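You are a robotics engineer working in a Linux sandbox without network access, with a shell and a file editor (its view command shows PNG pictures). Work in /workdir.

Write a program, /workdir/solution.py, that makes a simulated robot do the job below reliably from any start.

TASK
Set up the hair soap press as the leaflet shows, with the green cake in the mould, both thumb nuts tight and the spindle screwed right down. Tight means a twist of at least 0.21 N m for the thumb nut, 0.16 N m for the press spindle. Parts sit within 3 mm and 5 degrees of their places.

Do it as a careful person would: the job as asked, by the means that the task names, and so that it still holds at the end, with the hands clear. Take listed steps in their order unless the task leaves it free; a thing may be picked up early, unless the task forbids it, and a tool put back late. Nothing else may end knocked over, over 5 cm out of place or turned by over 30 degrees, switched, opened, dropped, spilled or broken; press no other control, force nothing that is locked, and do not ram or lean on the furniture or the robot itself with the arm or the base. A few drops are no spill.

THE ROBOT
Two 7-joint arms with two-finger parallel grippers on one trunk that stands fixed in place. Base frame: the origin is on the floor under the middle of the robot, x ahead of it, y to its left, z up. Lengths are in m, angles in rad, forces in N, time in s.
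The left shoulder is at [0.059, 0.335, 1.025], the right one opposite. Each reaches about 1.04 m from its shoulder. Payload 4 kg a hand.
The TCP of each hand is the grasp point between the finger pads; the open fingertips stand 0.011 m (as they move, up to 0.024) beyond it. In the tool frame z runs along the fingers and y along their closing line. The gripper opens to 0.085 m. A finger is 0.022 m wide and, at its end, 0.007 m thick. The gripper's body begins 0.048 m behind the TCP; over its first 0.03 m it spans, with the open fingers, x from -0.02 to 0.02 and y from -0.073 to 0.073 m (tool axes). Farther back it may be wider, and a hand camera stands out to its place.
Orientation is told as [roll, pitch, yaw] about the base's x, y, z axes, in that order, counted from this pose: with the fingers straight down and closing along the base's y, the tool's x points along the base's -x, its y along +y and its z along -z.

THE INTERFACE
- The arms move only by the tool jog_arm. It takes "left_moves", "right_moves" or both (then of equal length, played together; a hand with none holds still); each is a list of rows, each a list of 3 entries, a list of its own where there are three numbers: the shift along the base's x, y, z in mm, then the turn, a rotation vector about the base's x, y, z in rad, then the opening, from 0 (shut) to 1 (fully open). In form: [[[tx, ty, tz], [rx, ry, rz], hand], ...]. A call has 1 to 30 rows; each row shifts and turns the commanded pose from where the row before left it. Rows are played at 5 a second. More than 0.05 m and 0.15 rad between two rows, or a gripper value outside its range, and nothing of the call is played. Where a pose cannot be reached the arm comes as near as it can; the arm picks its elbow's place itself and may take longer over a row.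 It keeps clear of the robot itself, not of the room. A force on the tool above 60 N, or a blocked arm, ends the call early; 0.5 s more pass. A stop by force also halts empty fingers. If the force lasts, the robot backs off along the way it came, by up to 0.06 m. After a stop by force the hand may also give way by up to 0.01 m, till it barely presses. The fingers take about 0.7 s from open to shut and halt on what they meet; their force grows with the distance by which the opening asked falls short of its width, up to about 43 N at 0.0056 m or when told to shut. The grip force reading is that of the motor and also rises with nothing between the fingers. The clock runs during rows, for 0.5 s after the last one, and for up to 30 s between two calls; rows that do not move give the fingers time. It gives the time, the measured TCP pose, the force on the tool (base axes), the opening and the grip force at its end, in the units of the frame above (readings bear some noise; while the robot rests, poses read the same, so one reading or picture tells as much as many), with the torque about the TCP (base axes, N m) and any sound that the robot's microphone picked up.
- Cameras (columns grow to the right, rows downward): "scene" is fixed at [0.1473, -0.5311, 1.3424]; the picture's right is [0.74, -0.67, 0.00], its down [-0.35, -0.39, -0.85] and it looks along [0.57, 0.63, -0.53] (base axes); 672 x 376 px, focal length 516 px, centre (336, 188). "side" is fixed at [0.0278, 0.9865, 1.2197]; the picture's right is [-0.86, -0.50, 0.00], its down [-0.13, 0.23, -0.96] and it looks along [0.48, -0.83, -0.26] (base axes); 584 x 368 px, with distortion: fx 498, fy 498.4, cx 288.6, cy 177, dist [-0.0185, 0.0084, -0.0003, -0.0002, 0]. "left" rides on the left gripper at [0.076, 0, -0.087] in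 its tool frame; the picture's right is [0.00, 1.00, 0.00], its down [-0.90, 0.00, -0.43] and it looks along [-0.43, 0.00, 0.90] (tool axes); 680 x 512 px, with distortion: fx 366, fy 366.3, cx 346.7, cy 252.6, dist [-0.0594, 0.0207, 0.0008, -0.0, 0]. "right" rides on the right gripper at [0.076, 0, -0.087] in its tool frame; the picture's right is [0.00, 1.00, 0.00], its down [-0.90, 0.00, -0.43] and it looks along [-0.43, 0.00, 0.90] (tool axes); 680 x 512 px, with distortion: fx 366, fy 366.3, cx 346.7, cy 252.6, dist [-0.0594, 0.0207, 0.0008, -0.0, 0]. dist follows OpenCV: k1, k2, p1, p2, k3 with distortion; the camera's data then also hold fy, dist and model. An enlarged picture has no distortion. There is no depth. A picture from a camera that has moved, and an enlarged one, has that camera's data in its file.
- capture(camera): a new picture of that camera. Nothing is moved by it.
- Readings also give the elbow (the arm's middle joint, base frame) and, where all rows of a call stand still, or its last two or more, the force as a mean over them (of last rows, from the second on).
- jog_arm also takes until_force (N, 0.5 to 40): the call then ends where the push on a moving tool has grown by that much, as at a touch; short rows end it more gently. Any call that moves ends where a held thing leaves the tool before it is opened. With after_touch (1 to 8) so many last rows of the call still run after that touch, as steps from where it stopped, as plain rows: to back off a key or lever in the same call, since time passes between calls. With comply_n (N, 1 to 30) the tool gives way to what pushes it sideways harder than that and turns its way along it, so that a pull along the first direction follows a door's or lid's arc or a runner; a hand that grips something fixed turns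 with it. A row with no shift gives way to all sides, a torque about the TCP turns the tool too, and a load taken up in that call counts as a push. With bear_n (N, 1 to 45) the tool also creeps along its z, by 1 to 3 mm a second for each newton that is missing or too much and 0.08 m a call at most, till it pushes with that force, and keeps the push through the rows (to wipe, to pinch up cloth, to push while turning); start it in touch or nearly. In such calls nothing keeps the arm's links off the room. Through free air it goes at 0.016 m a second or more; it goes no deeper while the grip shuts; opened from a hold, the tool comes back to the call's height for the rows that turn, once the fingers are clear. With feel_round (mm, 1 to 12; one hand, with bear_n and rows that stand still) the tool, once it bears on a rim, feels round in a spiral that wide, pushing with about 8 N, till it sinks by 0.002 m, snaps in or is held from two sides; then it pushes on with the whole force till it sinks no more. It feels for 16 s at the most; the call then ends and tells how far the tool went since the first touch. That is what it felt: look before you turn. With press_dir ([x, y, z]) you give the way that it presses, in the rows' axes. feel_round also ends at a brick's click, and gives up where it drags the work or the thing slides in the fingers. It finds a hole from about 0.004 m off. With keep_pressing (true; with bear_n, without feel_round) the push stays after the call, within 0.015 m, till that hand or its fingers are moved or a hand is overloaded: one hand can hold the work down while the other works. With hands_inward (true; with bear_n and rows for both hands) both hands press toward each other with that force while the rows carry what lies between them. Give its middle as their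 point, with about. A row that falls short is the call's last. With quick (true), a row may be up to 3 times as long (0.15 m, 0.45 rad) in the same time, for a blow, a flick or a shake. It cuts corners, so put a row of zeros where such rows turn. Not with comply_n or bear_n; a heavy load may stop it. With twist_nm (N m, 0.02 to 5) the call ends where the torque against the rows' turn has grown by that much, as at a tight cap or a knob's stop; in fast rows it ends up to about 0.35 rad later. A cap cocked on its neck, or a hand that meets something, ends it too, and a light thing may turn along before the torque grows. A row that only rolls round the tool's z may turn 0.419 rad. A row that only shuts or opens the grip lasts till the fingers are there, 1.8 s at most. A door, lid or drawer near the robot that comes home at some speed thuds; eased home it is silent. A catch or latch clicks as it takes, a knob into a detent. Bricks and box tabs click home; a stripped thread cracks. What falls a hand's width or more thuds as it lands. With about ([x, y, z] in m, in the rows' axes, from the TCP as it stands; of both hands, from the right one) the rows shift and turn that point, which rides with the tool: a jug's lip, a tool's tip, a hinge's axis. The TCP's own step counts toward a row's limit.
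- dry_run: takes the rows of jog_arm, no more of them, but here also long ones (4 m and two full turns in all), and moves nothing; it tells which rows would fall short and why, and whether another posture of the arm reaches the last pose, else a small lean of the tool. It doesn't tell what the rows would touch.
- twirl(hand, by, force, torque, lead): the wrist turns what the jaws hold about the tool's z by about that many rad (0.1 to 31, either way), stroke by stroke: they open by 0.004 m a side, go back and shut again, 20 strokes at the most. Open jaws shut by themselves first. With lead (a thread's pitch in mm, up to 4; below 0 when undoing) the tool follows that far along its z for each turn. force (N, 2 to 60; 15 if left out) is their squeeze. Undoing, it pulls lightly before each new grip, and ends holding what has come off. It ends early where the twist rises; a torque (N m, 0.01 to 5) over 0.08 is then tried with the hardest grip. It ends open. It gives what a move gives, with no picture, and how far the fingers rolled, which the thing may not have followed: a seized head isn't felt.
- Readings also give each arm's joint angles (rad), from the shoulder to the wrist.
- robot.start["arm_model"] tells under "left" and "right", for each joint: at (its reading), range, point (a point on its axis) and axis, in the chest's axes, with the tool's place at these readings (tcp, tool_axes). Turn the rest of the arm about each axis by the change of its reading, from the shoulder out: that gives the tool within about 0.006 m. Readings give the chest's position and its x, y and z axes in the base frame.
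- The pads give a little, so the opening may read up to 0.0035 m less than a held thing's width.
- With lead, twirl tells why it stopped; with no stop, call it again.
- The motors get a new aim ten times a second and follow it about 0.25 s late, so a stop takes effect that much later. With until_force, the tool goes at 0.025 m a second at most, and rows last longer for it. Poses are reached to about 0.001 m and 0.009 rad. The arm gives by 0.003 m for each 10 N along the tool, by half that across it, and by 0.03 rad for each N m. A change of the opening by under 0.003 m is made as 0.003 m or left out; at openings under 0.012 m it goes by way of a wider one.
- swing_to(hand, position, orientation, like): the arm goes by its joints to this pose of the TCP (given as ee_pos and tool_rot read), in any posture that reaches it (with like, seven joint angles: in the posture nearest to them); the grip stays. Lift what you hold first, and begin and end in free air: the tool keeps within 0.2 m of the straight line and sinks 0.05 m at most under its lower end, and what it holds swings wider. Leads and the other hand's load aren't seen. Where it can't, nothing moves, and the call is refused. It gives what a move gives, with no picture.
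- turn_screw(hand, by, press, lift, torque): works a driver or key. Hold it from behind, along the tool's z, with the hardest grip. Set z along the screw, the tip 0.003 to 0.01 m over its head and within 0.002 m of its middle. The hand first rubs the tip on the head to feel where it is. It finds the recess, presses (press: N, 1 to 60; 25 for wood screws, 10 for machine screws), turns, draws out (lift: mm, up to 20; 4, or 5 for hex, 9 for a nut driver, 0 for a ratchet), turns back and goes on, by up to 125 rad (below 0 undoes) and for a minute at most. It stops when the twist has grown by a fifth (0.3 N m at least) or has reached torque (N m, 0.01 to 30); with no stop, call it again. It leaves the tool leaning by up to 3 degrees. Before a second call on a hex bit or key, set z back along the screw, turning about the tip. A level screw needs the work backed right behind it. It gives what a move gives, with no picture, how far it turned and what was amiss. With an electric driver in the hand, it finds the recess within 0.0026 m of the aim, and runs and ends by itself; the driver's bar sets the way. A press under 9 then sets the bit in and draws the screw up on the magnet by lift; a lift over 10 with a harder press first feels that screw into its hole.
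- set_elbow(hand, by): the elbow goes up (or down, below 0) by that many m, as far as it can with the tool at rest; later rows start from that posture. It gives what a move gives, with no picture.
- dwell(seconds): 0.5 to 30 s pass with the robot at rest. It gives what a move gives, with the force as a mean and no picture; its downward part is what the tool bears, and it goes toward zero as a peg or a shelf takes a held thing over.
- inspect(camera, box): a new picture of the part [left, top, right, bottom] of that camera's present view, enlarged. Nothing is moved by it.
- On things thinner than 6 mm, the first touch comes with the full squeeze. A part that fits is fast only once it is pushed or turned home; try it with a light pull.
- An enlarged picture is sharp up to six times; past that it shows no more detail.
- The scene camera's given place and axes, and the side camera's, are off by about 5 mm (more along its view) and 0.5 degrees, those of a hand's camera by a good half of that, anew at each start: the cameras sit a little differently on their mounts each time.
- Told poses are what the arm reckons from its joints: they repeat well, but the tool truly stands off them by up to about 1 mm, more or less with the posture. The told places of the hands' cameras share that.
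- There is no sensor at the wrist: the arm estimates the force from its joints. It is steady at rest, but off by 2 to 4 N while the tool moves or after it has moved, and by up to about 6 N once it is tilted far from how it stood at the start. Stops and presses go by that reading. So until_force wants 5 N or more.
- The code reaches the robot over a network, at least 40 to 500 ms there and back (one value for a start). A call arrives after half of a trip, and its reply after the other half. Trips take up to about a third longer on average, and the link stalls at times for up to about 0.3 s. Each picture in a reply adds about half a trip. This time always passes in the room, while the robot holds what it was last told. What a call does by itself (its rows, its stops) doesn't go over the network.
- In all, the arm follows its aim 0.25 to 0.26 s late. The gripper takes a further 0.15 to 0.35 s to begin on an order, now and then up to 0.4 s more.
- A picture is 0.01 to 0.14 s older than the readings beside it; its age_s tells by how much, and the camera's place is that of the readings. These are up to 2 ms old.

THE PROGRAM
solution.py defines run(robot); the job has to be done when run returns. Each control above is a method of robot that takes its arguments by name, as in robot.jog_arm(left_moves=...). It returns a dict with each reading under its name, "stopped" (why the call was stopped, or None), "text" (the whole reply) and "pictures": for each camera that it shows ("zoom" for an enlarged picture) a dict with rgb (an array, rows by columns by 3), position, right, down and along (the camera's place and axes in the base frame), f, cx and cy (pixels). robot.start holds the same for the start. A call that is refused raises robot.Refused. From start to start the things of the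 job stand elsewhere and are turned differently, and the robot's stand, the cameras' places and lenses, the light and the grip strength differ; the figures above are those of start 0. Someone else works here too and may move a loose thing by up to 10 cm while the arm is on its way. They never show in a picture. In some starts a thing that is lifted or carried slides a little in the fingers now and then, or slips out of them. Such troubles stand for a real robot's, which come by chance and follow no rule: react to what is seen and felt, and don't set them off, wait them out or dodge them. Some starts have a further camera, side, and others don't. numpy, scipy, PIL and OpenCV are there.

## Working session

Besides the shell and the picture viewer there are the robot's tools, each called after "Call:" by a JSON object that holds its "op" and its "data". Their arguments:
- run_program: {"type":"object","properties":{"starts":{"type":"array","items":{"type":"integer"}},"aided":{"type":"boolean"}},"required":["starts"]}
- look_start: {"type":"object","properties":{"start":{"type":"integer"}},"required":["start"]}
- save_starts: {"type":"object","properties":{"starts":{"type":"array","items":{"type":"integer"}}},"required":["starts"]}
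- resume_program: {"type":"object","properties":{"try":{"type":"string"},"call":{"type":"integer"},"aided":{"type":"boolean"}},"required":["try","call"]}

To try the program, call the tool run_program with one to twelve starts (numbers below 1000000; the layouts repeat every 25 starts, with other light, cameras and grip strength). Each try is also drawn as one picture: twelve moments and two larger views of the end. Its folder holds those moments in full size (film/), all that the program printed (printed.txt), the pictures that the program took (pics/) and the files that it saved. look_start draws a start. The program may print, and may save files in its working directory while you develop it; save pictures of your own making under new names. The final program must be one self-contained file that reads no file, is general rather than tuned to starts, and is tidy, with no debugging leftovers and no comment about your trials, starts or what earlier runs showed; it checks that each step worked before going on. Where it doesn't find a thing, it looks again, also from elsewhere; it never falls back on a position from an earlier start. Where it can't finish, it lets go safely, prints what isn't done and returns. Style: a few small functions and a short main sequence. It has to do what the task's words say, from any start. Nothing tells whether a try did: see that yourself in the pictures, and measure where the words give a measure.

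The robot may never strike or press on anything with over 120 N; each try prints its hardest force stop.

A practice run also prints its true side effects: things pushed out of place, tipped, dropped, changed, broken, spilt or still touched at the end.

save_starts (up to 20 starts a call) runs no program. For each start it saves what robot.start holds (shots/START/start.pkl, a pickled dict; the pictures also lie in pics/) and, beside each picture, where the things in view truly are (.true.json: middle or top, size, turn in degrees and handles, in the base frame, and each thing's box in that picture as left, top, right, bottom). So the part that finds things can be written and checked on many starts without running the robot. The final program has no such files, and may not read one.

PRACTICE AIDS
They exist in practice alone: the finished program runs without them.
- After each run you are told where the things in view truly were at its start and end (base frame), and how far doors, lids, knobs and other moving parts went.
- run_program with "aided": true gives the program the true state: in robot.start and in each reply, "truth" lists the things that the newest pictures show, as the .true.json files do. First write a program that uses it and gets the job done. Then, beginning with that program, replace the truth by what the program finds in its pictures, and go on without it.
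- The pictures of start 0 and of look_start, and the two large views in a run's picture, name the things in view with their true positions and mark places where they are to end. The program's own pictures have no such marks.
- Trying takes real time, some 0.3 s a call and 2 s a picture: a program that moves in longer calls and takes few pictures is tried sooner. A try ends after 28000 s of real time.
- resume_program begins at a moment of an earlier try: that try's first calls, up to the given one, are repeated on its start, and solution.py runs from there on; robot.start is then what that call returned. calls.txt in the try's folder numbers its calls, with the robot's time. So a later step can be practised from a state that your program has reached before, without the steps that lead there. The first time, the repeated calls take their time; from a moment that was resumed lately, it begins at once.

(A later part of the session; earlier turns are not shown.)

```bash
cd /workdir; cat src/a_head.py src/b_shapes.py src/c_vision.py
```

```text
"""Sets up the hair soap press: die, ring, cake, piston, bridge, two thumb nuts and the spindle.

Every part is found and measured by fitting a model of its edges to the hand cameras' pictures.
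Lengths are in m and angles in rad. A part's own frame has its origin in the middle of its underside.
"""
from collections import Counter, namedtuple
from contextlib import suppress
from functools import lru_cache
from itertools import combinations, product

import cv2
import numpy as np
from numpy.linalg import norm
from scipy.spatial.transform import Rotation

MM, DEG = 0.001, np.pi / 180
UP = np.array([0.0, 0.0, 1.0])
TABLE_TOP, TABLE_EDGE = 0.745, 0.495


class Trouble(Exception):
    """A step did not work."""


# ---------------------------------------------------------------- poses

class Pose:
    """A rigid motion; `a @ b` chains two of them, or moves the points b."""

    def __init__(self, p=(0, 0, 0), R=np.eye(3)):
        self.p, self.R = np.array(p, float), np.array(R, float)

    def __matmul__(self, other):
        if isinstance(other, Pose):
            return Pose(self @ other.p, self.R @ other.R)
        return np.asarray(other) @ self.R.T + self.p

    def __add__(self, shift):
        return Pose(self.p + shift, self.R)

    @property
    def inv(self):
        R = np.linalg.inv(self.R)
        return Pose(-R @ self.p, R)

    @property
    def axis(self):
        return self.R[:, 2]

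    @property
    def yaw(self):
        return np.arctan2(self.R[1, 0], self.R[0, 0])

    @property
    def tilt(self):
        return np.arccos(np.clip(self.R[2, 2], -1, 1))


def turn(x=0.0, y=0.0, z=0.0):
    return Rotation.from_rotvec([x, y, z]).as_matrix()


def rotation_between(a, b):
    return Rotation.from_matrix(b @ a.T).as_rotvec()


def level(angle):
    return np.array([np.cos(angle), np.sin(angle), 0.0])


def wrap(angle):
    return (angle + np.pi) % (2 * np.pi) - np.pi


def hand_axes(heading, lean):
    """Tool axes with the camera on the side of `heading` and the fingers leaning that way."""
    return turn(z=heading) @ turn(y=-lean) @ np.diag([1.0, -1.0, -1.0])


def grid(*axes):
    return np.stack(np.meshgrid(*axes, indexing="ij"), -1).reshape(-1, len(axes))


# ---------------------------------------------------------------- the things (sizes in mm)

def circle(r, z, x=0.0, lobes=0.0, count=None):
    a = np.linspace(0, 2 * np.pi, (count or int(np.clip(4 * r, 20, 60))) + 1)
    r = r + lobes * np.cos(6 * a)
    return np.c_[x + r * np.cos(a), r * np.sin(a), z + 0 * a]


def line(a, b, step=5.0):
    return np.linspace(a, b, int(norm(np.subtract(b, a)) / step) + 2)


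def rectangle(length, width, z, corner):
    x, y = length / 2, width / 2
    return [edge for s in (1, -1) for edge in (line([corner - x, s * y, z], [x - corner, s * y, z]),
                                               line([s * x, corner - y, z], [s * x, y - corner, z]))]


def anyhow(r, g, b, usual):
    return g >= 0


def red(r, g, b, usual):
    return (r > 1.6 * g) & (r > 1.7 * b)


def lime(r, g, b, usual):
    return (g > 0.95 * r) & (g > 1.3 * b) & (r > 1.15 * b)


def green(r, g, b, usual):
    return (g > 1.08 * r) & (g > 1.04 * b)


def white(r, g, b, usual):
    return (np.minimum(r, b) > 0.72 * np.maximum(r, b)) & (g > np.minimum(1.1 * usual, 225))


def black(r, g, b, usual):
    return (g < 0.33 * usual) | (g < 0.6 * usual) & (g < 1.2 * np.maximum(r, b)) & (r < 1.25 * b)


def yellow(r, g, b, usual):
    return (g > 1.5 * b) & (g > 0.7 * r)


def wooden(r, g, b, usual):
    return (r > 1.12 * b) & (r >= g)


def pink(r, g, b, usual):
    return (r > 1.04 * g) & (b > 0.94 * g)


class Shape:
    """A thing's sharp edges, its upright barrels (x, radius, foot, top, lobes) and a block (length, width, top).

    For the first search it has a round mark (radius, height), a test of its colour and its likely turns; `falls` are
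    the further sets of turns in which it may come to lie when it is dropped.
    """

    def __init__(self, name, edges, barrels=(), block=None, mark=None, tint=anyhow, turns=(np.eye(3),), middle=None,
                 bore=-np.inf, sure=0.42, spots=None, falls=()):
        self.name, self.tint, self.turns, self.falls, self.bore, self.sure = name, tint, turns, falls, bore * MM, sure
        self.points = np.vstack([(e[1:] + e[:-1]) / 2 for e in edges]) * MM
        self.tangents = np.vstack([np.diff(e, axis=0) for e in edges])
        self.tangents /= norm(self.tangents, axis=1, keepdims=True)
        self.barrels = [np.r_[barrel, 0][:5] * MM for barrel in barrels]
        self.block = block and np.array(block) * MM
        self.mark = mark and np.array(mark) * MM
        self.height = self.points[:, 2].max()
        self.middle = UP * (middle * MM if middle else self.height / 2)
        self.radius = norm(self.points - self.middle, axis=1).max()
        self.breadth = self.points[:, 1].max()
        self.spots = self.middle + circle(0.55 * self.breadth, 0, count=6)[1:] if spots is None else spots * MM

    def posed(self, middle, R):
        return Pose(middle - R @ self.middle, R)

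    def resting(self, spot, R):
        """The pose in that turn with the middle over the spot and the lowest point level with it."""
        return Pose(spot - R @ self.middle * (1, 1, 0) - UP * min(0, (self.points @ R[2]).min()), R)

    def hides(self, points, eye):
        """Which points (own frame) the barrels hide from the eye."""
        ray, hidden, skin = eye - points, np.zeros(len(points), bool), 0.4 * MM
        for x, r, foot, top, lobes in self.barrels:
            ends = (np.array([[foot + skin], [top - skin]]) - points[:, 2]) / (ray[:, 2] + 1e-12)
            enter, leave = np.maximum(ends.min(0), 0), ends.max(0)
            offset = points[:, :2] - [x, 0]
            nearest = np.clip(-(offset * ray[:, :2]).sum(1) / (ray[:, :2] ** 2 + 1e-12).sum(1), enter, leave)
            u, v = (offset + nearest[:, None] * ray[:, :2]).T
            hidden |= (leave > enter) & (np.hypot(u, v) < r + lobes * np.cos(6 * np.arctan2(v, u)) - skin)
        exits = points + ray * (self.height * (ray[:, 2:] > 0) - points[:, 2:]) / (ray[:, 2:] + 1e-12)
        return hidden & (np.maximum(norm(points[:, :2], axis=1) - skin, norm(exits[:, :2], axis=1) + skin) > self.bore)

    def outline(self, eye):
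        """The points and tangents of the edges and flanks that show from the eye (own frame)."""
        points, tangents = [self.points], [self.tangents]
        for x, r, foot, top, lobes in self.barrels:
            if np.hypot(eye[0] - x, eye[1]) > max(1.2 * r, 0.2 * abs(eye[2])):
                rim, z = circle(r, 0, x, lobes, 120), np.arange(foot + 1.5 * MM, top - MM, 2 * MM)
                bearing = np.angle(((rim - eye) @ (1, 1j, 0)) / (x - eye @ (1, 1j, 0)))
                for flank in rim[[bearing.argmin(), bearing.argmax()]]:
                    points.append(flank + z[:, None] * UP)
                    tangents.append(np.tile(UP, (len(z), 1)))
        points, tangents = np.vstack(points), np.vstack(tangents)
        shown = ~self.hides(points, eye)
        return points[shown], tangents[shown]


class Thing:
    """A shape at a pose."""

    def __init__(self, shape, pose):
        self.shape, self.pose = shape, pose

    @property
    def middle(self):
        return self.pose @ self.shape.middle

    @property
    def points(self):
        return self.pose @ self.shape.points

    def gaps(self, points):
        """How far each point is outside the thing."""
        points, block = self.pose.inv @ points, self.shape.block
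        gaps = [np.c_[np.hypot(points[:, 0] - x, points[:, 1]) - r - lobes, abs(points[:, 2] - (foot + top) / 2)
                      - (top - foot) / 2] for x, r, foot, top, lobes in self.shape.barrels]
        if block is not None:
            gaps.append(abs(points - UP * block / 2) - block / 2)
        gaps = np.min([norm(np.maximum(gap, 0), axis=1) + np.minimum(gap.max(1), 0) for gap in gaps], axis=0)
        return np.maximum(gaps, self.shape.bore - np.hypot(points[:, 0], points[:, 1]))

    def hides(self, points, eye):
        rays = (eye - points) / norm(eye - points, axis=1, keepdims=True)
        way = points[:, None] + np.arange(0.001, 0.13, 0.005)[:, None] * rays[:, None]
        return (self.gaps(way.reshape(-1, 3)).reshape(len(points), -1) < -0.3 * MM).any(1)


def nearby(things, part, distance=0.2):
    return [thing for thing in things if thing.gaps(part.middle[None])[0] < distance]


def yaws(count, span=np.pi):
    return [turn(z=a) for a in np.arange(count) * span / count]


def tipped(tilt, count):
    return [R @ turn(y=tilt) for R in yaws(count, 2 * np.pi)]


def box(name, length, width, top, corner=1, holes=(), **more):
    edges = rectangle(length, width, top, corner) + [circle(r, top, x) for x, r in holes]
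    spots = grid((-0.4, 0.4), (-0.25, 0.25), [1]) * (length, width, top)
    return Shape(name, edges, block=(length, width, top), spots=spots, **{"turns": yaws(45), **more})


def spindle(knob_edges, lobes):
    return Shape("press spindle", knob_edges + [circle(11, 18), circle(11, 23), circle(3.7, 0.6)],
                 [(0, 3.7, 0.6, 3), (0, 5.6, 3, 18), (0, 11, 18, 23), (0, 6, 23, 38), (0, 20, 40, 52, lobes)],
                 mark=(19, 25), tint=black, turns=[np.eye(3)] + tipped(66 * DEG, 24) + tipped(90 * DEG, 24),
                 falls=[FLIPPED], middle=46, sure=0.22, spots=np.vstack([circle(16, z, count=8)[1:] for z in (41, 51)]))


POST = 70
ASKEW = [np.eye(3)] + tipped(15 * DEG, 8) + tipped(27 * DEG, 8)
LEANING = [R @ turn(z=-Pose(R=R).yaw) for R in ASKEW + tipped(7 * DEG, 8)]
LYING, FLIPPED = tipped(90 * DEG, 24), [R @ turn(x=np.pi) for R in ASKEW]
BASE = Shape("press base",
             rectangle(182.9, 109.2, 13.8, 12) + [circle(30.9, 12.6)]
             + [circle(r, z, x) for x in (POST, -POST) for r, z in ((8, 84.6), (3, 107.6))],
             [(x, *post) for x in (POST, -POST) for post in ((8, 14, 84.6), (3.9, 84.6, 107))],
             block=(184, 110, 14), mark=(30.5, 13), tint=green, turns=yaws(45), middle=13,
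             spots=circle(44, 13, count=6)[1:])
DIE = Shape("flower die", [circle(29.5, 1), circle(29.5, 7.8), circle(24.5, 16.5), circle(23.3, 17.8)],
            [(0, 29.5, 0, 7.8), (0, 24.5, 8, 16.5)], mark=(29.5, 8), tint=white, turns=ASKEW, falls=[FLIPPED])
RING = Shape("mould ring", [circle(29, 0.5), circle(29.05, 43.9), circle(26.2, 43.9)],
             [(0, 29, 0, 43.5)], mark=(28, 44), turns=ASKEW, falls=[LYING], bore=25)
CAKE = Shape("soap cake", [circle(22.3, 1.2), circle(22, 20)],
             [(0, 22.35, 1, 20)], mark=(22.5, 20), tint=lime, turns=ASKEW, falls=[LYING])
PISTON = Shape("press piston", [circle(24.4, 0.7), circle(24.4, 15.4), circle(10.6, 30.8)],
               [(0, 24.45, 0, 15.4), (0, 10.8, 16, 30.8)], mark=(24.5, 15), tint=red, turns=ASKEW,
               falls=[LYING, tipped(130 * DEG, 24), FLIPPED])
BRIDGE = box("press bridge", 172, 32, 14, 7, ((0, 6.6), (POST, 4.9), (-POST, 4.9)), mark=(6.6, 14))
NUT = Shape("thumb nut", [circle(13.55, 14), circle(4.35, 14), circle(13.55, 4.05), circle(8.9, 0), circle(5.15, 0)],
            [(0, 13.9, 4.05, 13.8), (0, 8.9, 0, 4.05)], mark=(14, 13), turns=ASKEW[:9], falls=[LYING, FLIPPED[:9]],
            bore=4.35)
SPINDLE = spindle([circle(r, z, 0, 0.08 * r, 36) for r, z in ((18.05, 38), (20, 40), (20, 52), (18.05, 54))], 1.6)
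PLAIN_SPINDLE = spindle([circle(19.5, z, count=48) for z in (38.5, 53.5)], 0)
BOARD = box("work board", 530, 500, 9, turns=[turn(z=a * DEG) for a in range(-8, 9)])
TABLE = box("table", 900, 2000, 30)
LEAFLET = box("leaflet", 120, 420, 290)
STAND = box("parts stand", 70, 70, 25, 6, [(0, 6.5)], tint=wooden, turns=yaws(24, 90 * DEG))
CARTON = box("hair oil carton", 72, 24, 22, tint=yellow)
BAR = box("shampoo bar", 56, 40, 20, tint=pink)
PADS = Shape("finger pads", [line(*np.multiply(ends, (1, s, 1)), 1.2) for s in (1, -1) for ends in (
    ((10.6, 44.62, -23), (10.6, 44.62, 5)), ((10.6, 49.68, -23), (10.6, 49.68, 5)),
    ((10.6, 45.3, -25.4), (10.6, 49, -25.4)), ((10.6, 45.3, 9.01), (10.6, 49, 9.01)),
    ((-5, 42.55, 11.36), (5, 42.55, 11.36)), ((-10.6, 42.55, -12), (-10.6, 42.55, 5)))])




# ---------------------------------------------------------------- seeing

# How firmly a fit holds to its first guess in x, y, z and in the turns about them.
FREE = np.array([0.02, 0.02, 0.02, 1e-4, 1e-4, 1e-5])
STEADY = np.array([0.02, 0.02, 0.02, 1e3, 1e3, 1e-5])
SLIDING = np.array([0.02, 0.02, 1e5, 1e3, 1e3, 1e-5])


def fingertip(opening):
    """How far the fingertips stand beyond the TCP."""
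    return np.sqrt(0.0571 ** 2 - (opening / 2 - 0.0055) ** 2) - 0.0325


class View:
    """An enlarged picture from a hand camera, with the camera's pose."""

    def __init__(self, picture, camera):
        self.camera, self.f, self.centre = camera, picture["f"], np.array([picture["cx"], picture["cy"]]) - 0.5
        self.rgb = cv2.GaussianBlur(picture["rgb"].astype(np.float32), (0, 0), 1.0)
        self.free = np.pad(np.ones(np.subtract(self.rgb.shape[:2], 6), np.uint8), 3)
        self.usual, self.fields, self.screens = np.median(self.rgb[..., 1]), {}, []

    def project(self, points):
        local = self.camera.inv @ points
        depth = np.maximum(local[..., 2], 0.005)
        return self.centre + self.f * local[..., :2] / depth[..., None], depth

    def block_out(self, *corners):
        """Marks what a convex body hides."""
        pixels = np.clip(self.project(np.vstack(corners))[0], -2e4, 2e4).astype(np.int32)
        cv2.fillConvexPoly(self.free, cv2.convexHull(pixels), 0)
        self.fields = {}

    def block_out_hand(self, tool, opening):
        inner, tip = opening / 2 - 0.4 * MM, fingertip(opening) + 0.5 * MM
        for s in (1, -1):
            self.block_out(tool @ grid((-0.0115, 0.0115), (s * inner, s * (inner + 0.009)), (tip - 0.04, tip)))
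            self.block_out(tool @ grid((-0.014, 0.014), (s * inner, s * (inner + 0.016)), [tip - 0.038]),
                           tool @ grid((-0.02, 0.02), (s * 0.01, s * 0.075), [-0.062]))
        self.block_out(tool @ grid((-0.02, 0.02), (-0.07, 0.07), (-0.08, -0.055)))

    @staticmethod
    def sample(image, pixels):
        flat = pixels.reshape(-1, pixels.shape[-2], 2).astype(np.float32)
        return cv2.remap(image, flat, None, cv2.INTER_LINEAR).reshape(pixels.shape[:-1] + image.shape[2:])

    def field(self, blur):
        """The direction of the picture's edges as a double angle, weak where there are none."""
        blur = round(np.clip(blur, 0.8, 14) ** 0.5 * 3) ** 2 / 9
        if blur not in self.fields:
            gx, gy = (cv2.Sobel(self.rgb, -1, *d) / 8 for d in ((1, 0), (0, 1)))
            tensor = np.stack([(gx * gx - gy * gy).sum(2), (2 * gx * gy).sum(2), (gx * gx + gy * gy).sum(2)], -1)
            tensor = cv2.GaussianBlur(tensor / np.sqrt(tensor[..., 2:] + 4), (0, 0), blur)
            self.fields[blur] = tensor[..., :2] / (tensor[..., 2:] + 4 / blur ** 0.5) * self.free[..., None]
        return self.fields[blur]

    def outline(self, shape, pose):
        """The shape's visible edge points, their pixels and depths, and the edges' normals in the picture."""
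        points, tangents = shape.outline(pose.inv @ self.camera.p)
        for screen in self.screens:
            shown = ~screen.hides(pose @ points, self.camera.p) | (screen.shape is shape)
            if shown.any():
                points, tangents = points[shown], tangents[shown]
        pixels, depth = self.project(pose @ points)
        along = self.project(pose @ (points + 1e-4 * tangents))[0] - pixels
        return pose @ points, pixels, depth, along[:, ::-1] * (-1, 1) / (norm(along, axis=1, keepdims=True) + 1e-12)

    def agreement(self, shape, pose, shifts, slack):
        """For each shift of the pose: the summed agreement with the picture's edges, and the points seen."""
        points, _, depth, normal = self.outline(shape, pose)
        pixels = self.project(points + shifts[:, None])[0]
        double = np.c_[normal[:, 0] ** 2 - normal[:, 1] ** 2, 2 * normal[:, 0] * normal[:, 1]].astype(np.float32)
        found = self.sample(self.field(slack * self.f / depth.mean()), pixels)
        return np.einsum("spk,pk->s", found, double), self.sample(self.free, pixels).sum(1)

    def colouring(self, shape, pose, shifts):
        """For each shift of the pose: how many of the shape's spots have its colour, and how many are seen."""
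        pixels = self.project(pose @ shape.spots + shifts[:, None])[0]
        free, colours = self.sample(self.free, pixels), self.sample(self.rgb, pixels).transpose(2, 0, 1)
        return (free * shape.tint(*colours, self.usual)).sum(1), free.sum(1)

    def misses(self, shape, pose, reach):
        """The outline's points, the normals of the planes of sight through the edges near them, and their misses."""
        points, pixels, depth, normal = self.outline(shape, pose)
        span = np.clip(reach * self.f / depth.mean(), 2.5, 40)
        steps = np.arange(-span - 1, span + 1.1, 0.5)
        across = pixels[:, None] + steps[:, None] * normal[:, None]
        profile = sum(self.sample(self.rgb, across + a * normal[:, None, ::-1] * (-1, 1)) for a in (-2, 0, 2)) / 3
        slope = norm(profile[:, 2:] - profile[:, :-2], axis=2) * self.sample(self.free, across)[:, 1:-1]
        before, at, after, steps = slope[:, :-2], slope[:, 1:-1], slope[:, 2:], steps[2:-2]
        merit = ((at > before) & (at >= after) & (at > 2.5)) * np.sqrt(at) * np.exp(-(steps / span) ** 2)
        best = np.arange(len(points)), merit.argmax(1)
        offset = steps[best[1]] + 0.25 * (before - after)[best] / np.minimum((before - 2 * at + after)[best], -1e-6)
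        planes = np.c_[normal, -((normal * (pixels - self.centre)).sum(1) + offset) / self.f] @ self.camera.R.T
        good = (merit[best] > 0) & (self.sample(self.free, pixels) > 0)
        return points[good], planes[good], ((points - self.camera.p) * planes).sum(1)[good]


def share(tallies, least):
    """The hits for each point seen, from the views' tallies of both; less where no view sees the least number."""
    hits, seen = np.swapaxes(tallies, 0, 1)
    return hits.sum(0) / np.maximum(seen.sum(0), 1) * np.minimum(seen.max(0) / least, 1)


def agreement(views, shape, pose, shifts=np.zeros((1, 3)), slack=0.0, least=0.4):
    """From 0 to 1: how well the shape's edges lie on those in the pictures, for each shift of the pose."""
    return share([view.agreement(shape, pose, shifts, slack) for view in views], least * len(shape.points))


def robust_step(jacobian, misses, scale, stiffness, moved=0.0):
    """The step that cancels most misses, against a spring that pulls back to where the fit began."""
    step = np.zeros(len(stiffness))
    for _ in range(4):
        weighted = jacobian.T / (1 + ((misses + jacobian @ step) / scale) ** 2)
        step = -np.linalg.solve(weighted @ jacobian + np.diag(stiffness), weighted @ misses + stiffness * moved)
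    return step


def refine(views, shape, pose, reach=3 * MM, stiffness=FREE):
    """Draws the shape's edges onto those in the pictures."""
    moved = np.zeros(6)
    for reach in np.geomspace(reach, 0.4 * MM, 9):
        points, planes, misses = map(np.concatenate, zip(*(view.misses(shape, pose, reach) for view in views)))
        middle = pose @ shape.middle
        step = robust_step(np.c_[planes, np.cross(points - middle, planes)], misses, 0.3 * reach, stiffness, moved)
        pose, moved = shape.posed(middle + step[:3], turn(*step[3:]) @ pose.R), moved + step
    return pose


def tinted(views, shape, pose, shifts=np.zeros((1, 3))):
    """From 0 to 1: how much of what the views show of the shape has its colour, for each shift of the pose."""
    return share([view.colouring(shape, pose, shifts) for view in views], 0.5 * len(shape.spots))


def likeness(views, shape, pose, shifts=np.zeros((1, 3)), slack=0.0):
    """The agreement of the edges, lessened where the colour is wrong, and none below the table's top."""
    above = (pose @ shape.points)[:, 2].min() + shifts[:, 2] > TABLE_TOP - 0.008
    colour = 1.0 if shape.tint is anyhow else 0.4 + 0.6 * tinted(views, shape, pose, shifts)
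    return above * colour * agreement(views, shape, pose, shifts, slack)


def settle(views, shape, pose, reach=3 * MM):
    """The refined fit (score, pose); a thing is taken to stand level unless it fits clearly better askew."""
    fits = []
    if shape is not BASE:
        pose, reach = refine(views, shape, pose, reach), MM
        fits.append((0.92 * likeness(views, shape, pose)[0], pose))
    if abs(pose.axis[2]) > np.cos(12 * DEG):
        R = turn(z=pose.yaw) @ turn(x=np.pi * (pose.axis[2] < 0))
        pose = refine(views, shape, shape.posed(pose @ shape.middle, R), reach, STEADY)
        fits.append((likeness(views, shape, pose)[0], pose))
    return best(fits)


def best(fits):
    return max(fits, key=lambda fit: fit[0])


def lattice(spread, step):
    return grid(*(np.arange(-round(s / step), round(s / step) + 1) * step for s in spread))


def locate(views, shape, middle, turns, spread, step, tries=6):
    """The best fit (score, pose) of the shape with its middle within `spread` (x, y, z) of a point."""
    shifts, guesses = lattice(spread, step), []
    for R in turns:
        scores = likeness(views, shape, shape.posed(middle, R), shifts, 0.45 * step)
        guesses.append((scores.max(), shape.posed(middle + shifts[scores.argmax()], R)))
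    guesses.sort(key=lambda guess: -guess[0])
    return best(settle(views, shape, pose, step) for _, pose in guesses[:tries])


def search(views, shape, middle, spread, turns):
    """The best fit (score, pose) of the shape near a point, in about one of these turns."""
    if shape is not SPINDLE:
        return locate(views, shape, middle, turns, spread, min(4 * MM, shape.radius / 7))
    pose = locate(views, PLAIN_SPINDLE, middle, turns, spread, 4 * MM)[1]
    spins = [pose.R @ spin for spin in yaws(6, 60 * DEG)]
    return locate(views, shape, pose @ shape.middle, spins, (0.004,) * 3, 2 * MM)


def slide(view, thing):
    """The best fit (score, pose) of a thing whose height and tilt are known, and its place within a few mm."""
    shifts = lattice((0.004, 0.004, 0), 0.5 * MM)
    scores = agreement([view], thing.shape, thing.pose, shifts, 0.3 * MM)
    pose = refine([view], thing.shape, thing.pose + shifts[scores.argmax()], MM, SLIDING)
    return agreement([view], thing.shape, pose, least=0.08)[0], pose


def likely_places(views, shape, places, turns=()):
    """The places (on the bench) over which the shape shows best: its outline in these turns, or else its mark."""
    def merit(some):
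        first, shifts = some[0], some - some[0]
        if turns:
            return np.max([likeness(views, shape, shape.resting(first, R), shifts, 2 * MM) for R in turns], 0)
        mark, centre = Shape("mark", [circle(shape.mark[0] / MM, 0)]), first + UP * (shape.mark[1] + 0.003)
        return (agreement(views, mark, Pose(centre), shifts, 2 * MM)
                + tinted(views, shape, Pose(centre - shape.middle), shifts))

    merits, found = np.concatenate([merit(some) for some in np.array_split(places, len(places) // 3000 + 1)]), []
    for _ in range(3):
        found.append(places[merits.argmax()])
        merits[norm(places - found[-1], axis=1) < 0.022] = -1
    return found
```

```bash
cd /workdir; cat src/d_arm.py src/e_plan.py src/f_bench.py
```

```text
# ---------------------------------------------------------------- the arms

WIDEST, HAND_LENGTH, WRIST_REACH = 0.085, 0.3095, (0.3, 0.727)
CAMERA = Pose((0.076, 0, -0.087), turn(y=-25.5 * DEG) @ turn(z=90 * DEG))
TOOL_AT_ZERO = np.diag([-1.0, 1.0, -1.0])
EASY_POSTURE = [-0.3, 0.6, -0.6, 1.5, 0.4, 1.2, 0.0]


def skin(low, high, step):
    points = grid(*(np.linspace(a, b, int((b - a) / step) + 2) for a, b in zip(low, high)))
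    return points[((points == low) | (points == high)).any(1)]


@lru_cache(None)
def hand_points(opening):
    """Points on the outside of the hand, in the tool frame."""
    inner, tip = opening / 2 / MM, fingertip(opening) / MM
    half = np.vstack([skin((-11, inner, tip - 32), (11, inner + 7.5, tip), 4),
                      skin((-14, inner, -50), (14, inner + 22, tip - 32), 8),
                      skin((-20, 0, -90), (20, 73, -48), 8), skin((-55, 0, -125), (38, 38, -85), 10),
                      skin((38, 0, -125), (100, 17, -78), 10), skin((-45, 0, -175), (85, 45, -125), 20),
                      skin((-50, 0, -330), (50, 50, -175), 30)])
    return np.vstack([half, half * (1, -1, 1)]) * MM


def aimed(point, distance, heading, lean):
    """The tool pose whose camera looks at the point from that distance."""
    R = hand_axes(heading, lean)
    return Pose(point - R @ (CAMERA @ (UP * distance)), R)


class Arm:
    """One arm with its tool pose as read and as commanded (aim), its camera and its load (posed in the tool frame)."""

    def __init__(self, robot, side):
        self.robot, self.side = robot, side
        self.sign = 1 if side == "left" else -1
        chest = Pose(robot.start["chest position"], np.transpose(robot.start["chest axes"]))
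        self.shoulder = chest @ robot.start["arm_model"][side]["point"][1]
        self.camera, self.opening, self.load, self.taken_at = CAMERA, WIDEST, None, None
        self.read(robot.start)
        self.aim = self.tool

    def read(self, reply):
        """Takes in the readings, and tells whether the call was stopped."""
        position, angles, self.width, self.force, self.torque = (
            np.array(reply[f"{self.side}_{name}"]) for name in ("ee_pos", "tool_rot", "grip_width", "force", "torque"))
        self.tool = Pose(position, Rotation.from_euler("xyz", angles).as_matrix() @ TOOL_AT_ZERO)
        return bool(reply.get("stopped"))

    def bearing(self, point):
        return np.arctan2(*(point - self.shoulder)[1::-1])

    def spare_reach(self, tool):
        distance = norm(tool.p - HAND_LENGTH * tool.axis - self.shoulder)
        return min(distance - WRIST_REACH[0], WRIST_REACH[1] - distance)

    def unfold(self, tool):
        """Position, swing from straight down and twist from the outward bearing: in these terms paths are straight."""
        swing = np.cross(-UP, tool.axis) / np.sinc(np.arccos(np.clip(-tool.axis[2], -0.99, 1)) / np.pi)
        return np.r_[tool.p, swing[:2], wrap(Pose(R=turn(*-swing) @ tool.R).yaw - self.bearing(tool.p))]

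    def between(self, start, end, step):
        a, b = self.unfold(start), self.unfold(end)
        turning = norm((b - a)[3:5]) + abs(b - a)[5] + 2 * norm((b - a)[:2])
        return [Pose(k[:3], turn(*k[3:5]) @ hand_axes(k[5] + self.bearing(k[:3]), 0))
                for k in np.linspace(a, b, int(max(norm((b - a)[:3]) / step, turning / 0.135)) + 2)[1:]]

    def play(self, poses, **stops):
        """Goes through the poses, and tells whether something stopped the hand."""
        rows = [[((b.p - a.p) / MM).tolist(), rotation_between(a.R, b.R).tolist(), self.opening / WIDEST]
                for a, b in zip([self.aim] + poses, poses)]
        stopped = any(self.read(self.robot.jog_arm(**{f"{self.side}_moves": rows[first:first + 30]}, **stops))
                      for first in range(0, len(rows), 30))
        self.aim = self.tool if stopped else poses[-1]
        return stopped

    def follow(self, poses, **stops):
        """Goes through the poses in free air, and sees that it arrives."""
        watch(self, poses)  # dev
        if self.play(poses + poses[-1:], **stops):
            raise Trouble(f"the {self.side} arm was stopped on its way")
        shift, twist = self.tool.p - self.aim.p, rotation_between(self.aim.R, self.tool.R)
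        trust = np.clip(norm(shift) / 0.003, 0.3, 1)
        self.aim = Pose(self.aim.p + trust * shift, turn(*trust * twist) @ self.aim.R)
        if norm(shift) > 0.012 or norm(twist) > 5 * DEG:
            raise Trouble(f"the {self.side} arm fell short")

    def move(self, *goals, step=0.035, **stops):
        self.follow([pose for a, b in zip((self.aim,) + goals, goals) for pose in self.between(a, b, step)], **stops)

    def lower(self, height, force):
        """Lowers the tool slowly to that height, and tells whether it met something."""
        return self.play(self.between(self.aim, self.aim + UP * (height - self.aim.p[2]), 0.002), until_force=force)

    def feel_down(self):
        """Bears down lightly, and feels round till the load sinks into its place."""
        self.play([self.aim] * 2, bear_n=8, feel_round=4, press_dir=[0, 0, -1])
        self.aim = self.tool

    def grip(self, opening):
        self.opening = float(min(opening, WIDEST))
        self.play([self.aim] * 2)

    def close(self, grip, part):
        self.grip(0)
        if abs(self.width - grip.width) > 0.004:
            raise Trouble(f"the fingers did not close on the {part.shape.name}")

    def raised(self, tool, ceiling):
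        """The pose lifted till the hand and its load are above the ceiling."""
        points = np.vstack([hand_points(0.04), self.load.points]) if self.load else hand_points(0.04)
        return tool + UP * max(0.0, ceiling - (tool @ points)[:, 2].min())

    def travel(self, goal, ceiling):
        """Goes up above the ceiling, across, and carefully down to the goal."""
        top, end = self.raised(self.aim, ceiling), self.raised(goal, ceiling)
        self.move(top, *(self.raised(pose, ceiling) for pose in self.between(top, end, 0.03)))
        if end.p[2] > goal.p[2] + MM:
            self.move(goal, step=0.005, until_force=8)

    def swing(self, goal, ceiling):
        """Goes to a pose high over the bench, ending in an easy posture."""
        self.opening = WIDEST
        with suppress(Trouble):
            self.move(self.raised(self.aim, ceiling + 0.06))
        angles = Rotation.from_matrix(goal.R @ TOOL_AT_ZERO).as_euler("xyz")
        try:
            self.read(self.robot.swing_to(hand=self.side, position=goal.p.tolist(), orientation=angles.tolist(),
                                          like=EASY_POSTURE))
            self.aim = self.tool
        except self.robot.Refused:
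            self.travel(goal, ceiling)

    def view(self, box):
        picture = self.robot.inspect(camera=self.side, box=[int(k) for k in box])["pictures"]["zoom"]
        return View(picture, self.tool @ self.camera)

    def look(self, point, radius, at_load=False):
        """An enlarged picture of what lies within the radius of the point."""
        x, y, z = (self.tool @ self.camera).inv @ point
        centre = np.clip((345, 253) + 360 * np.array([x, y]) / z, (60, 45), (620, 467))
        half = max(45, 366 * radius / z) * np.array([4 / 3, 1])
        view = self.view([*np.maximum(centre - half, 0), *np.minimum(centre + half, (680, 512))])
        view.block_out_hand(self.tool, self.width)
        if self.load and not at_load:
            view.block_out(self.tool @ self.load.pose @ (1.05 * self.load.shape.points))
        return view

    def calibrate(self):
        """Finds how the camera sits on the hand, from how it shows the open fingers."""
        views = [self.view(box) for box in ((110, 300, 290, 440), (410, 300, 590, 440))]
        camera, middle = views[0].camera, self.tool @ PADS.middle
        score, seen = best(locate(views, PADS, middle + camera.axis * depth, [self.tool.R], (6 * MM,) * 3, 1.5 * MM)
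                           for depth in (-7 * MM, 0, 7 * MM))
        note("calibrated", self.side, score)  # dev
        if score > 0.6:
            self.camera = seen.inv @ camera


# ---------------------------------------------------------------- choosing a grip

PLAY, STANDOFF = 0.012, 0.035


class Grip:
    """A way to hold a part, such that a point on the pads (across, back from the tip) is at (x, z) of the part."""

    def __init__(self, width, lean, pad, at, roll=0, dislike=0.0):
        self.width, self.dislike = width * MM, dislike + lean / 50 + abs(roll) / 360
        R = hand_axes(0, lean * DEG)
        self.pose = Pose(np.array([at[0], 0, at[1]]) * MM - R @ (pad[0] * MM, 0, fingertip(self.width) - pad[1] * MM),
                         R @ turn(z=roll * DEG))


def flank_grips(width, lowest, x=0, margin=11):
    """Grips on an upright flank at x, with the fingers' lower corner at the height `lowest`."""
    return [Grip(width, lean, (-11, 0), (x + margin * (lean / 45 - 1), lowest), dislike=abs(x) / 12)
            for lean in (0, 12, 24, 36, 48)]


def righting_grips(width, lowest, width_below, highest):
    """Grips from the side and from below, with the fingers' corner at the height `lowest` or `highest`."""
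    return [grip for roll in (0, 180) for lean in (48, 60, 75, 90) for grip in (
        Grip(width, lean, (-11, 0), (lean / 9 - 5, lowest), roll),
        Grip(width_below, 180 - lean, (11, 0), (lean / 9 - 5, highest), roll))]


RIGHTING_GRIPS = {DIE: righting_grips(49, 8.3, 59, 12), RING: righting_grips(58, 15, 58, 29),
                  CAKE: righting_grips(45, 4, 45, 18), PISTON: righting_grips(22, 18, 49, 20),
                  NUT: righting_grips(28, 2.5, 28, 11.5), SPINDLE: righting_grips(42, 38, 42, 51), BRIDGE: []}
GRIPS = {
    DIE: flank_grips(49, 8.3, margin=4),
    RING: flank_grips(58, 22),
    CAKE: flank_grips(45, 8),
    PISTON: flank_grips(22, 18),
    BRIDGE: [grip for x in (0, -18, 18, -36, 36) for grip in flank_grips(32, 2.5, x)],
    NUT: flank_grips(28, 2.5),
    SPINDLE: flank_grips(42, 38)  # a lying one is taken by the knob's flank, by the collar or by the knob's faces
    + [Grip(42, lean, (0, depth), (0, 46), roll, 8 / depth - 0.6)
       for depth, lean, roll in product((12, 7, 3), range(30, 91, 10), (0, 180))]
    + [Grip(22, lean, (0, 5), (0, 23), roll, 1.7) for lean, roll in product((75, 90), (0, 180))]
    + [Grip(16, 90, (0, 3), (-14, 46), roll, 2.2) for roll in (90, -90)],
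}


def awkwardness(arm, tool, width, things, ceiling):
    """How hard it is to bring the hand to this pose and away again; infinite where it cannot be done."""
    spare = min(arm.spare_reach(tool), arm.spare_reach(arm.raised(tool, ceiling)))
    twist = abs(arm.unfold(tool)[5])
    if spare < 0 or twist > 150 * DEG:
        return np.inf
    shut, wide = tool @ hand_points(width), tool @ hand_points(width + PLAY)
    if any(thing.gaps(shut).min() < 0.3 * MM for thing in things):
        return np.inf
    swept = np.vstack([wide + UP * 0.004 - tool.axis * back for back in (0, STANDOFF / 2, STANDOFF)])
    room = min(thing.gaps(swept).min() for thing in things)
    return 3 * max(0, 1 - room / 0.006) + max(0, 1 - spare / 0.03) + (twist / 2.2) ** 2 if room > MM else np.inf


def easiest(bench, arm, part, hold, width, lifted=None):
    """The (awkwardness, tool pose) of the best way round to hold the part so (tool pose in the part's frame)."""
    things, ceiling = nearby(bench.obstacles(lifted or part), part), bench.ceiling + part.shape.height / 2
    tools = [part.pose @ Pose(R=spin) @ hold for spin in yaws(2 if part.shape is BRIDGE else 36, 2 * np.pi)]
    return min(((awkwardness(arm, tool, width, things, ceiling), tool) for tool in tools), key=lambda way: way[0])


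def rests(bench, part):
    """The part as it could be set down on the freest spots of the board: upright, about to fall so, or lying."""
    spots = []
    for y in (0.03, -0.21):
        places = bench.furniture[0].pose @ grid(np.arange(-0.21, -0.1, 0.02), np.arange(y, y + 0.19, 0.02), [0.009])
        room = np.min([thing.gaps(places) for thing in bench.loose + bench.press if thing is not part], axis=0)
        spots += [places[room.argmax()]] * int(room.max() > part.shape.radius + 0.015)
    tilts = np.array([90] if part.shape is SPINDLE else [0, 30, 55, 90]) * DEG
    return [Thing(part.shape, part.shape.resting(spot, R))
            for tilt in tilts[tilts < part.pose.tilt + 28 * DEG] for R in tipped(tilt, 4) for spot in spots]


def ways_to(bench, arms, part, grips, goals):
    """For each goal that the part can be taken to: the best (arm, grip, tool pose there, tool pose at the goal)."""
    takes = [(*easiest(bench, arm, part, grip.pose, grip.width), arm, grip) for arm, grip in product(arms, grips)]
    for goal in goals:
        ways = [(np.inf,)]
        for taking, take, arm, grip in takes:
            if taking < np.inf:
                putting, put = easiest(bench, arm, goal, grip.pose, grip.width, lifted=part)
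                ways.append((taking + putting + grip.dislike + 0.6 * bench.failures[arm, grip], arm, grip, take, put))
        cost, *way = min(ways, key=lambda way: way[0])
        if cost < np.inf:
            note(f"plan {part.shape.name} cost {cost:.2f} {way[0].side} grip {grips.index(way[1])} lean {(np.pi-way[1].pose.tilt)/DEG:.0f} tilt {part.pose.tilt/DEG:.0f} -> {goal.pose.tilt/DEG:.0f}", way[0].unfold(way[2])[3:] / DEG, way[0].unfold(way[3])[3:] / DEG, goal.pose.p)  # dev
            yield way


def plan_carry(bench, arms, part, seated):
    """The arm, the grip and the tool pose for taking the part and, if it must be set down first, the pose for that."""
    for arm, grip, take, _ in ways_to(bench, arms, part, GRIPS[part.shape], [seated]):
        return arm, grip, take, None
    for way in ways_to(bench, arms, part, GRIPS[part.shape] + RIGHTING_GRIPS[part.shape], rests(bench, part)):
        return way
    raise Trouble(f"no grip reaches both the {part.shape.name} and its place")


def plan_strokes(bench, part, home):
    """The arm, the grip and the widest run of headings (from, to) for turning the part down to its home."""
    things, ways = nearby(bench.obstacles(part), part), []
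    for arm, grip in product(bench.arms, GRIPS[part.shape][:5]):
        headings = arm.bearing(home.p) + np.arange(-70, 71, 10) * DEG
        tools = [Pose(home.p, turn(z=heading)) @ grip.pose for heading in headings]
        easy = [awkwardness(arm, tool, grip.width, things, bench.ceiling) < 2 for tool in tools]
        dislike = 2 * grip.dislike + 0.6 * bench.failures[arm, grip]
        ways += [(headings[b] - headings[a] - dislike, arm, grip, (headings[b], headings[a]))
                 for a, b in combinations(range(len(easy)), 2) if b - a >= 5 and all(easy[a:b + 1])]
    if not ways:
        raise Trouble(f"there is no room to turn the {part.shape.name}")
    note("strokes", best(ways)[1].side, "lean %.0f" % (180 - best(ways)[2].pose.tilt / DEG), np.array(best(ways)[3]) / DEG)  # dev
    return best(ways)[1:]


# ---------------------------------------------------------------- the bench

LOOSE = (BRIDGE, DIE, PISTON, CAKE, RING, NUT, NUT, STAND, SPINDLE, BAR, CARTON)
LOOKOUTS = (((0.45, 0.2, 45), (0.60, 0.17, 25.5)), ((0.48, 0.33, 38), (0.57, 0.14, 30)))


def block_out(views, thing):
    for view in views:
        view.screens = []
        view.block_out(*(thing.points + 2.5 * MM * corner for corner in grid(*[(-1, 1)] * 3)))


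class Bench:
    """The robot's arms, and what is known of the furniture, the loose things and the press with its seated parts."""

    def __init__(self, robot):
        self.arms, self.troubles = [Arm(robot, side) for side in ("left", "right")], (Trouble, robot.Refused)
        self.furniture, self.loose, self.press, self.dropped, self.surveys = [], [], [], set(), 0
        self.gauge = None  # the arm whose camera measured the press last
        self.way, self.failures = None, Counter()  # the (arm, grip) in use, and how often each has failed

    @property
    def ceiling(self):
        """A height that clears all that stands on the board."""
        return max((thing.points[:, 2].max() for thing in self.loose + self.press), default=0.9) + 0.018

    def obstacles(self, part):
        return [thing for thing in self.furniture + self.loose + self.press if thing is not part]

    def neighbours(self, part):
        return nearby([thing for thing in self.loose if thing is not part], part, 0.05)

    def lying(self, shape):
        return [thing for thing in self.loose if thing.shape is shape]

    def nearer(self, thing):
        return self.arms[int(thing.middle[1] < 0)]

    def park(self, arm):
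        pose = Pose((0.52, arm.sign * 0.5, 1.03), hand_axes(arm.sign * 20 * DEG, 0))
        if norm(arm.tool.p - pose.p) > 0.02:
            arm.swing(pose, self.ceiling)

    def lookout(self, arm, x, y, lean):
        R = hand_axes(0, lean * DEG)
        return Pose((x, arm.sign * y, 1.13) - R @ CAMERA.p, R)

    def overview(self, arm, x, y, lean):
        arm.swing(self.lookout(arm, x, y, lean), self.ceiling)
        view = arm.view((10, 8, 670, 504))
        view.block_out_hand(arm.tool, arm.width)
        view.block_out(grid((0.3, TABLE_EDGE + 0.005), (-0.8, 0.8), [TABLE_TOP]))
        return view

    def search_fallen(self, views, shape, middles, spread):
        """The fit (score, pose) near one of these points, any way up, that explains most edges and does not float."""
        def merit(fit):
            floats = min(thing.gaps(fit[1] @ shape.points).min() for thing in self.furniture + self.press) > 6 * MM
            return (fit[0] - 0.13) * sum(len(view.outline(shape, fit[1])[0]) for view in views) / (1 + floats)

        score, pose = max((search(views, shape, middle, spread, turns)
                           for middle, turns in product(middles, (shape.turns, *shape.falls))), key=merit)
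        return 1.2 * score, pose

    def find(self, views, shape):
        """The best fit (score, pose) of the shape on the board or beside it."""
        step = 5 * MM if shape.mark is None else 3 * MM
        places = grid(np.arange(TABLE_EDGE + 0.01, 0.88, step), np.arange(-0.48, 0.48, step), [TABLE_TOP + 0.0045])
        places[:, 1] += self.furniture[0].pose.p[1]
        for thing in self.loose + self.press:
            if thing.shape in (BASE, STAND) and thing.shape is not shape:
                places[thing.gaps(places + UP * 0.008) < 0] += UP * thing.shape.block[2]
        likely = likely_places(views, shape, places, shape.turns[::3] if shape.mark is None else ())
        if shape in self.dropped:
            likely += [place for turns in shape.falls for place in likely_places(views, shape, places, turns[::2])]
            return self.search_fallen(views, shape, likely + UP * 0.02, (0.008, 0.008, 0.012))
        rise, depth = (0.024, 0.008) if shape is SPINDLE else (shape.middle[2], 0.004)
        return best(search(views, shape, place + UP * rise, (0.012, 0.012, depth), shape.turns) for place in likely)

    def survey(self):
        """Looks over the bench with both hands, each time from elsewhere, and finds all things anew."""
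        views = [self.overview(arm, *lookout) for lookout in LOOKOUTS[self.surveys % 2] for arm in self.arms]
        self.surveys, self.loose = self.surveys + 1, []
        keep("survey", views)  # dev
        if not self.furniture:
            board = locate(views, BOARD, np.array([0.78, 0, 0.75]), BOARD.turns, (0.06, 0.25, 0), 8 * MM)[1]
            board.p[2] = TABLE_TOP
            self.furniture = [Thing(BOARD, board), Thing(TABLE, Pose((0.94, 0, TABLE_TOP - TABLE.height))),
                              Thing(LEAFLET, board @ Pose((0.065, 0, 0), turn(y=15 * DEG)) @ Pose((0.06, 0, 0)))]
        for view in views:
            view.block_out(self.furniture[2].pose @ grid([-0.06], (-0.22, 0.22), (-0.02, 0.29)))
        score, pose = best([self.find(views, BASE)] + [settle(views, BASE, base.pose) for base in self.press[:1]])
        log("survey", Thing(BASE, pose), score)  # dev
        self.press, self.gauge = self.press or [Thing(BASE, pose)], None
        self.move_press(pose @ Pose(R=turn(z=np.pi * (pose.R[:, 0] @ self.press[0].pose.R[:, 0] < 0))))
        missing = list(LOOSE)
        for part in self.press[1:]:
            missing.remove(part.shape)
            block_out(views, part)
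        for shape in missing:
            score, pose = self.find(views, shape)
            log("survey", Thing(shape, pose), score)  # dev
            if score > 0.7 * shape.sure:
                self.loose.append(Thing(shape, pose))
                if shape is not STAND:
                    block_out(views, self.loose[-1])

    def close_views(self, arm, point, radius):
        """Pictures of the point from two sides, which change with each survey."""
        self.park(self.arms[arm is self.arms[0]])
        lean, views = np.interp(norm((point - arm.shoulder)[:2]), (0.5, 0.8, 1.0), (0, 28, 50)), []
        for aside, more in ((12, 24), (-8, 0)) if self.surveys % 2 else ((-20, 24), (15, 5)):
            heading = arm.bearing(point) + arm.sign * aside * DEG
            tool = aimed(point, max(0.25, 2.6 * radius), heading, (lean + more) * DEG)
            arm.travel(arm.raised(tool, self.ceiling), self.ceiling)
            views.append(arm.look(point, radius))
        return views

    def measure(self, arm, part):
        """Looks closely at a loose part, and corrects its pose and those of its neighbours."""
        views = self.close_views(arm, part.middle, part.shape.radius / 2 + 0.06)
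        keep("measure", views)  # dev
        for thing in [part] + self.neighbours(part):
            shape, spread = thing.shape, (0.02, 0.02, 0.012)
            score, pose = (self.search_fallen(views, shape, [thing.middle], spread) if shape in self.dropped
                           else search(views, shape, thing.middle, spread, [thing.pose.R, *shape.turns]))
            log("measure" if thing is part else "  neighbour", Thing(thing.shape, pose), score)  # dev
            if score > shape.sure:
                thing.pose = pose
            elif thing is part:
                show(views[1], part)  # dev
                raise Trouble(f"the {part.shape.name} is not where it was")

    def move_press(self, pose):
        shift = pose @ self.press[0].pose.inv
        for part in self.press:
            part.pose = shift @ part.pose

    def measure_press(self, arm, *expected):
        """Looks closely at the press, which may also bear the expected parts, and corrects its pose."""
        base = self.press[0]
        views = self.close_views(arm, base.pose @ (0, 0, 0.05), 0.105)
        keep("press", views)  # dev
        for view in views:
            view.screens = self.press[1:] + list(expected)
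        score, pose = locate(views, BASE, base.middle, [base.pose.R], (0.012, 0.012, 0), 2 * MM)
        log("base", Thing(BASE, pose), score, base)  # dev
        if score < 0.25:
            show(views[1], base)  # dev
            raise Trouble("the press is not where it was")
        self.move_press(pose)
        self.gauge = arm
        return views
```

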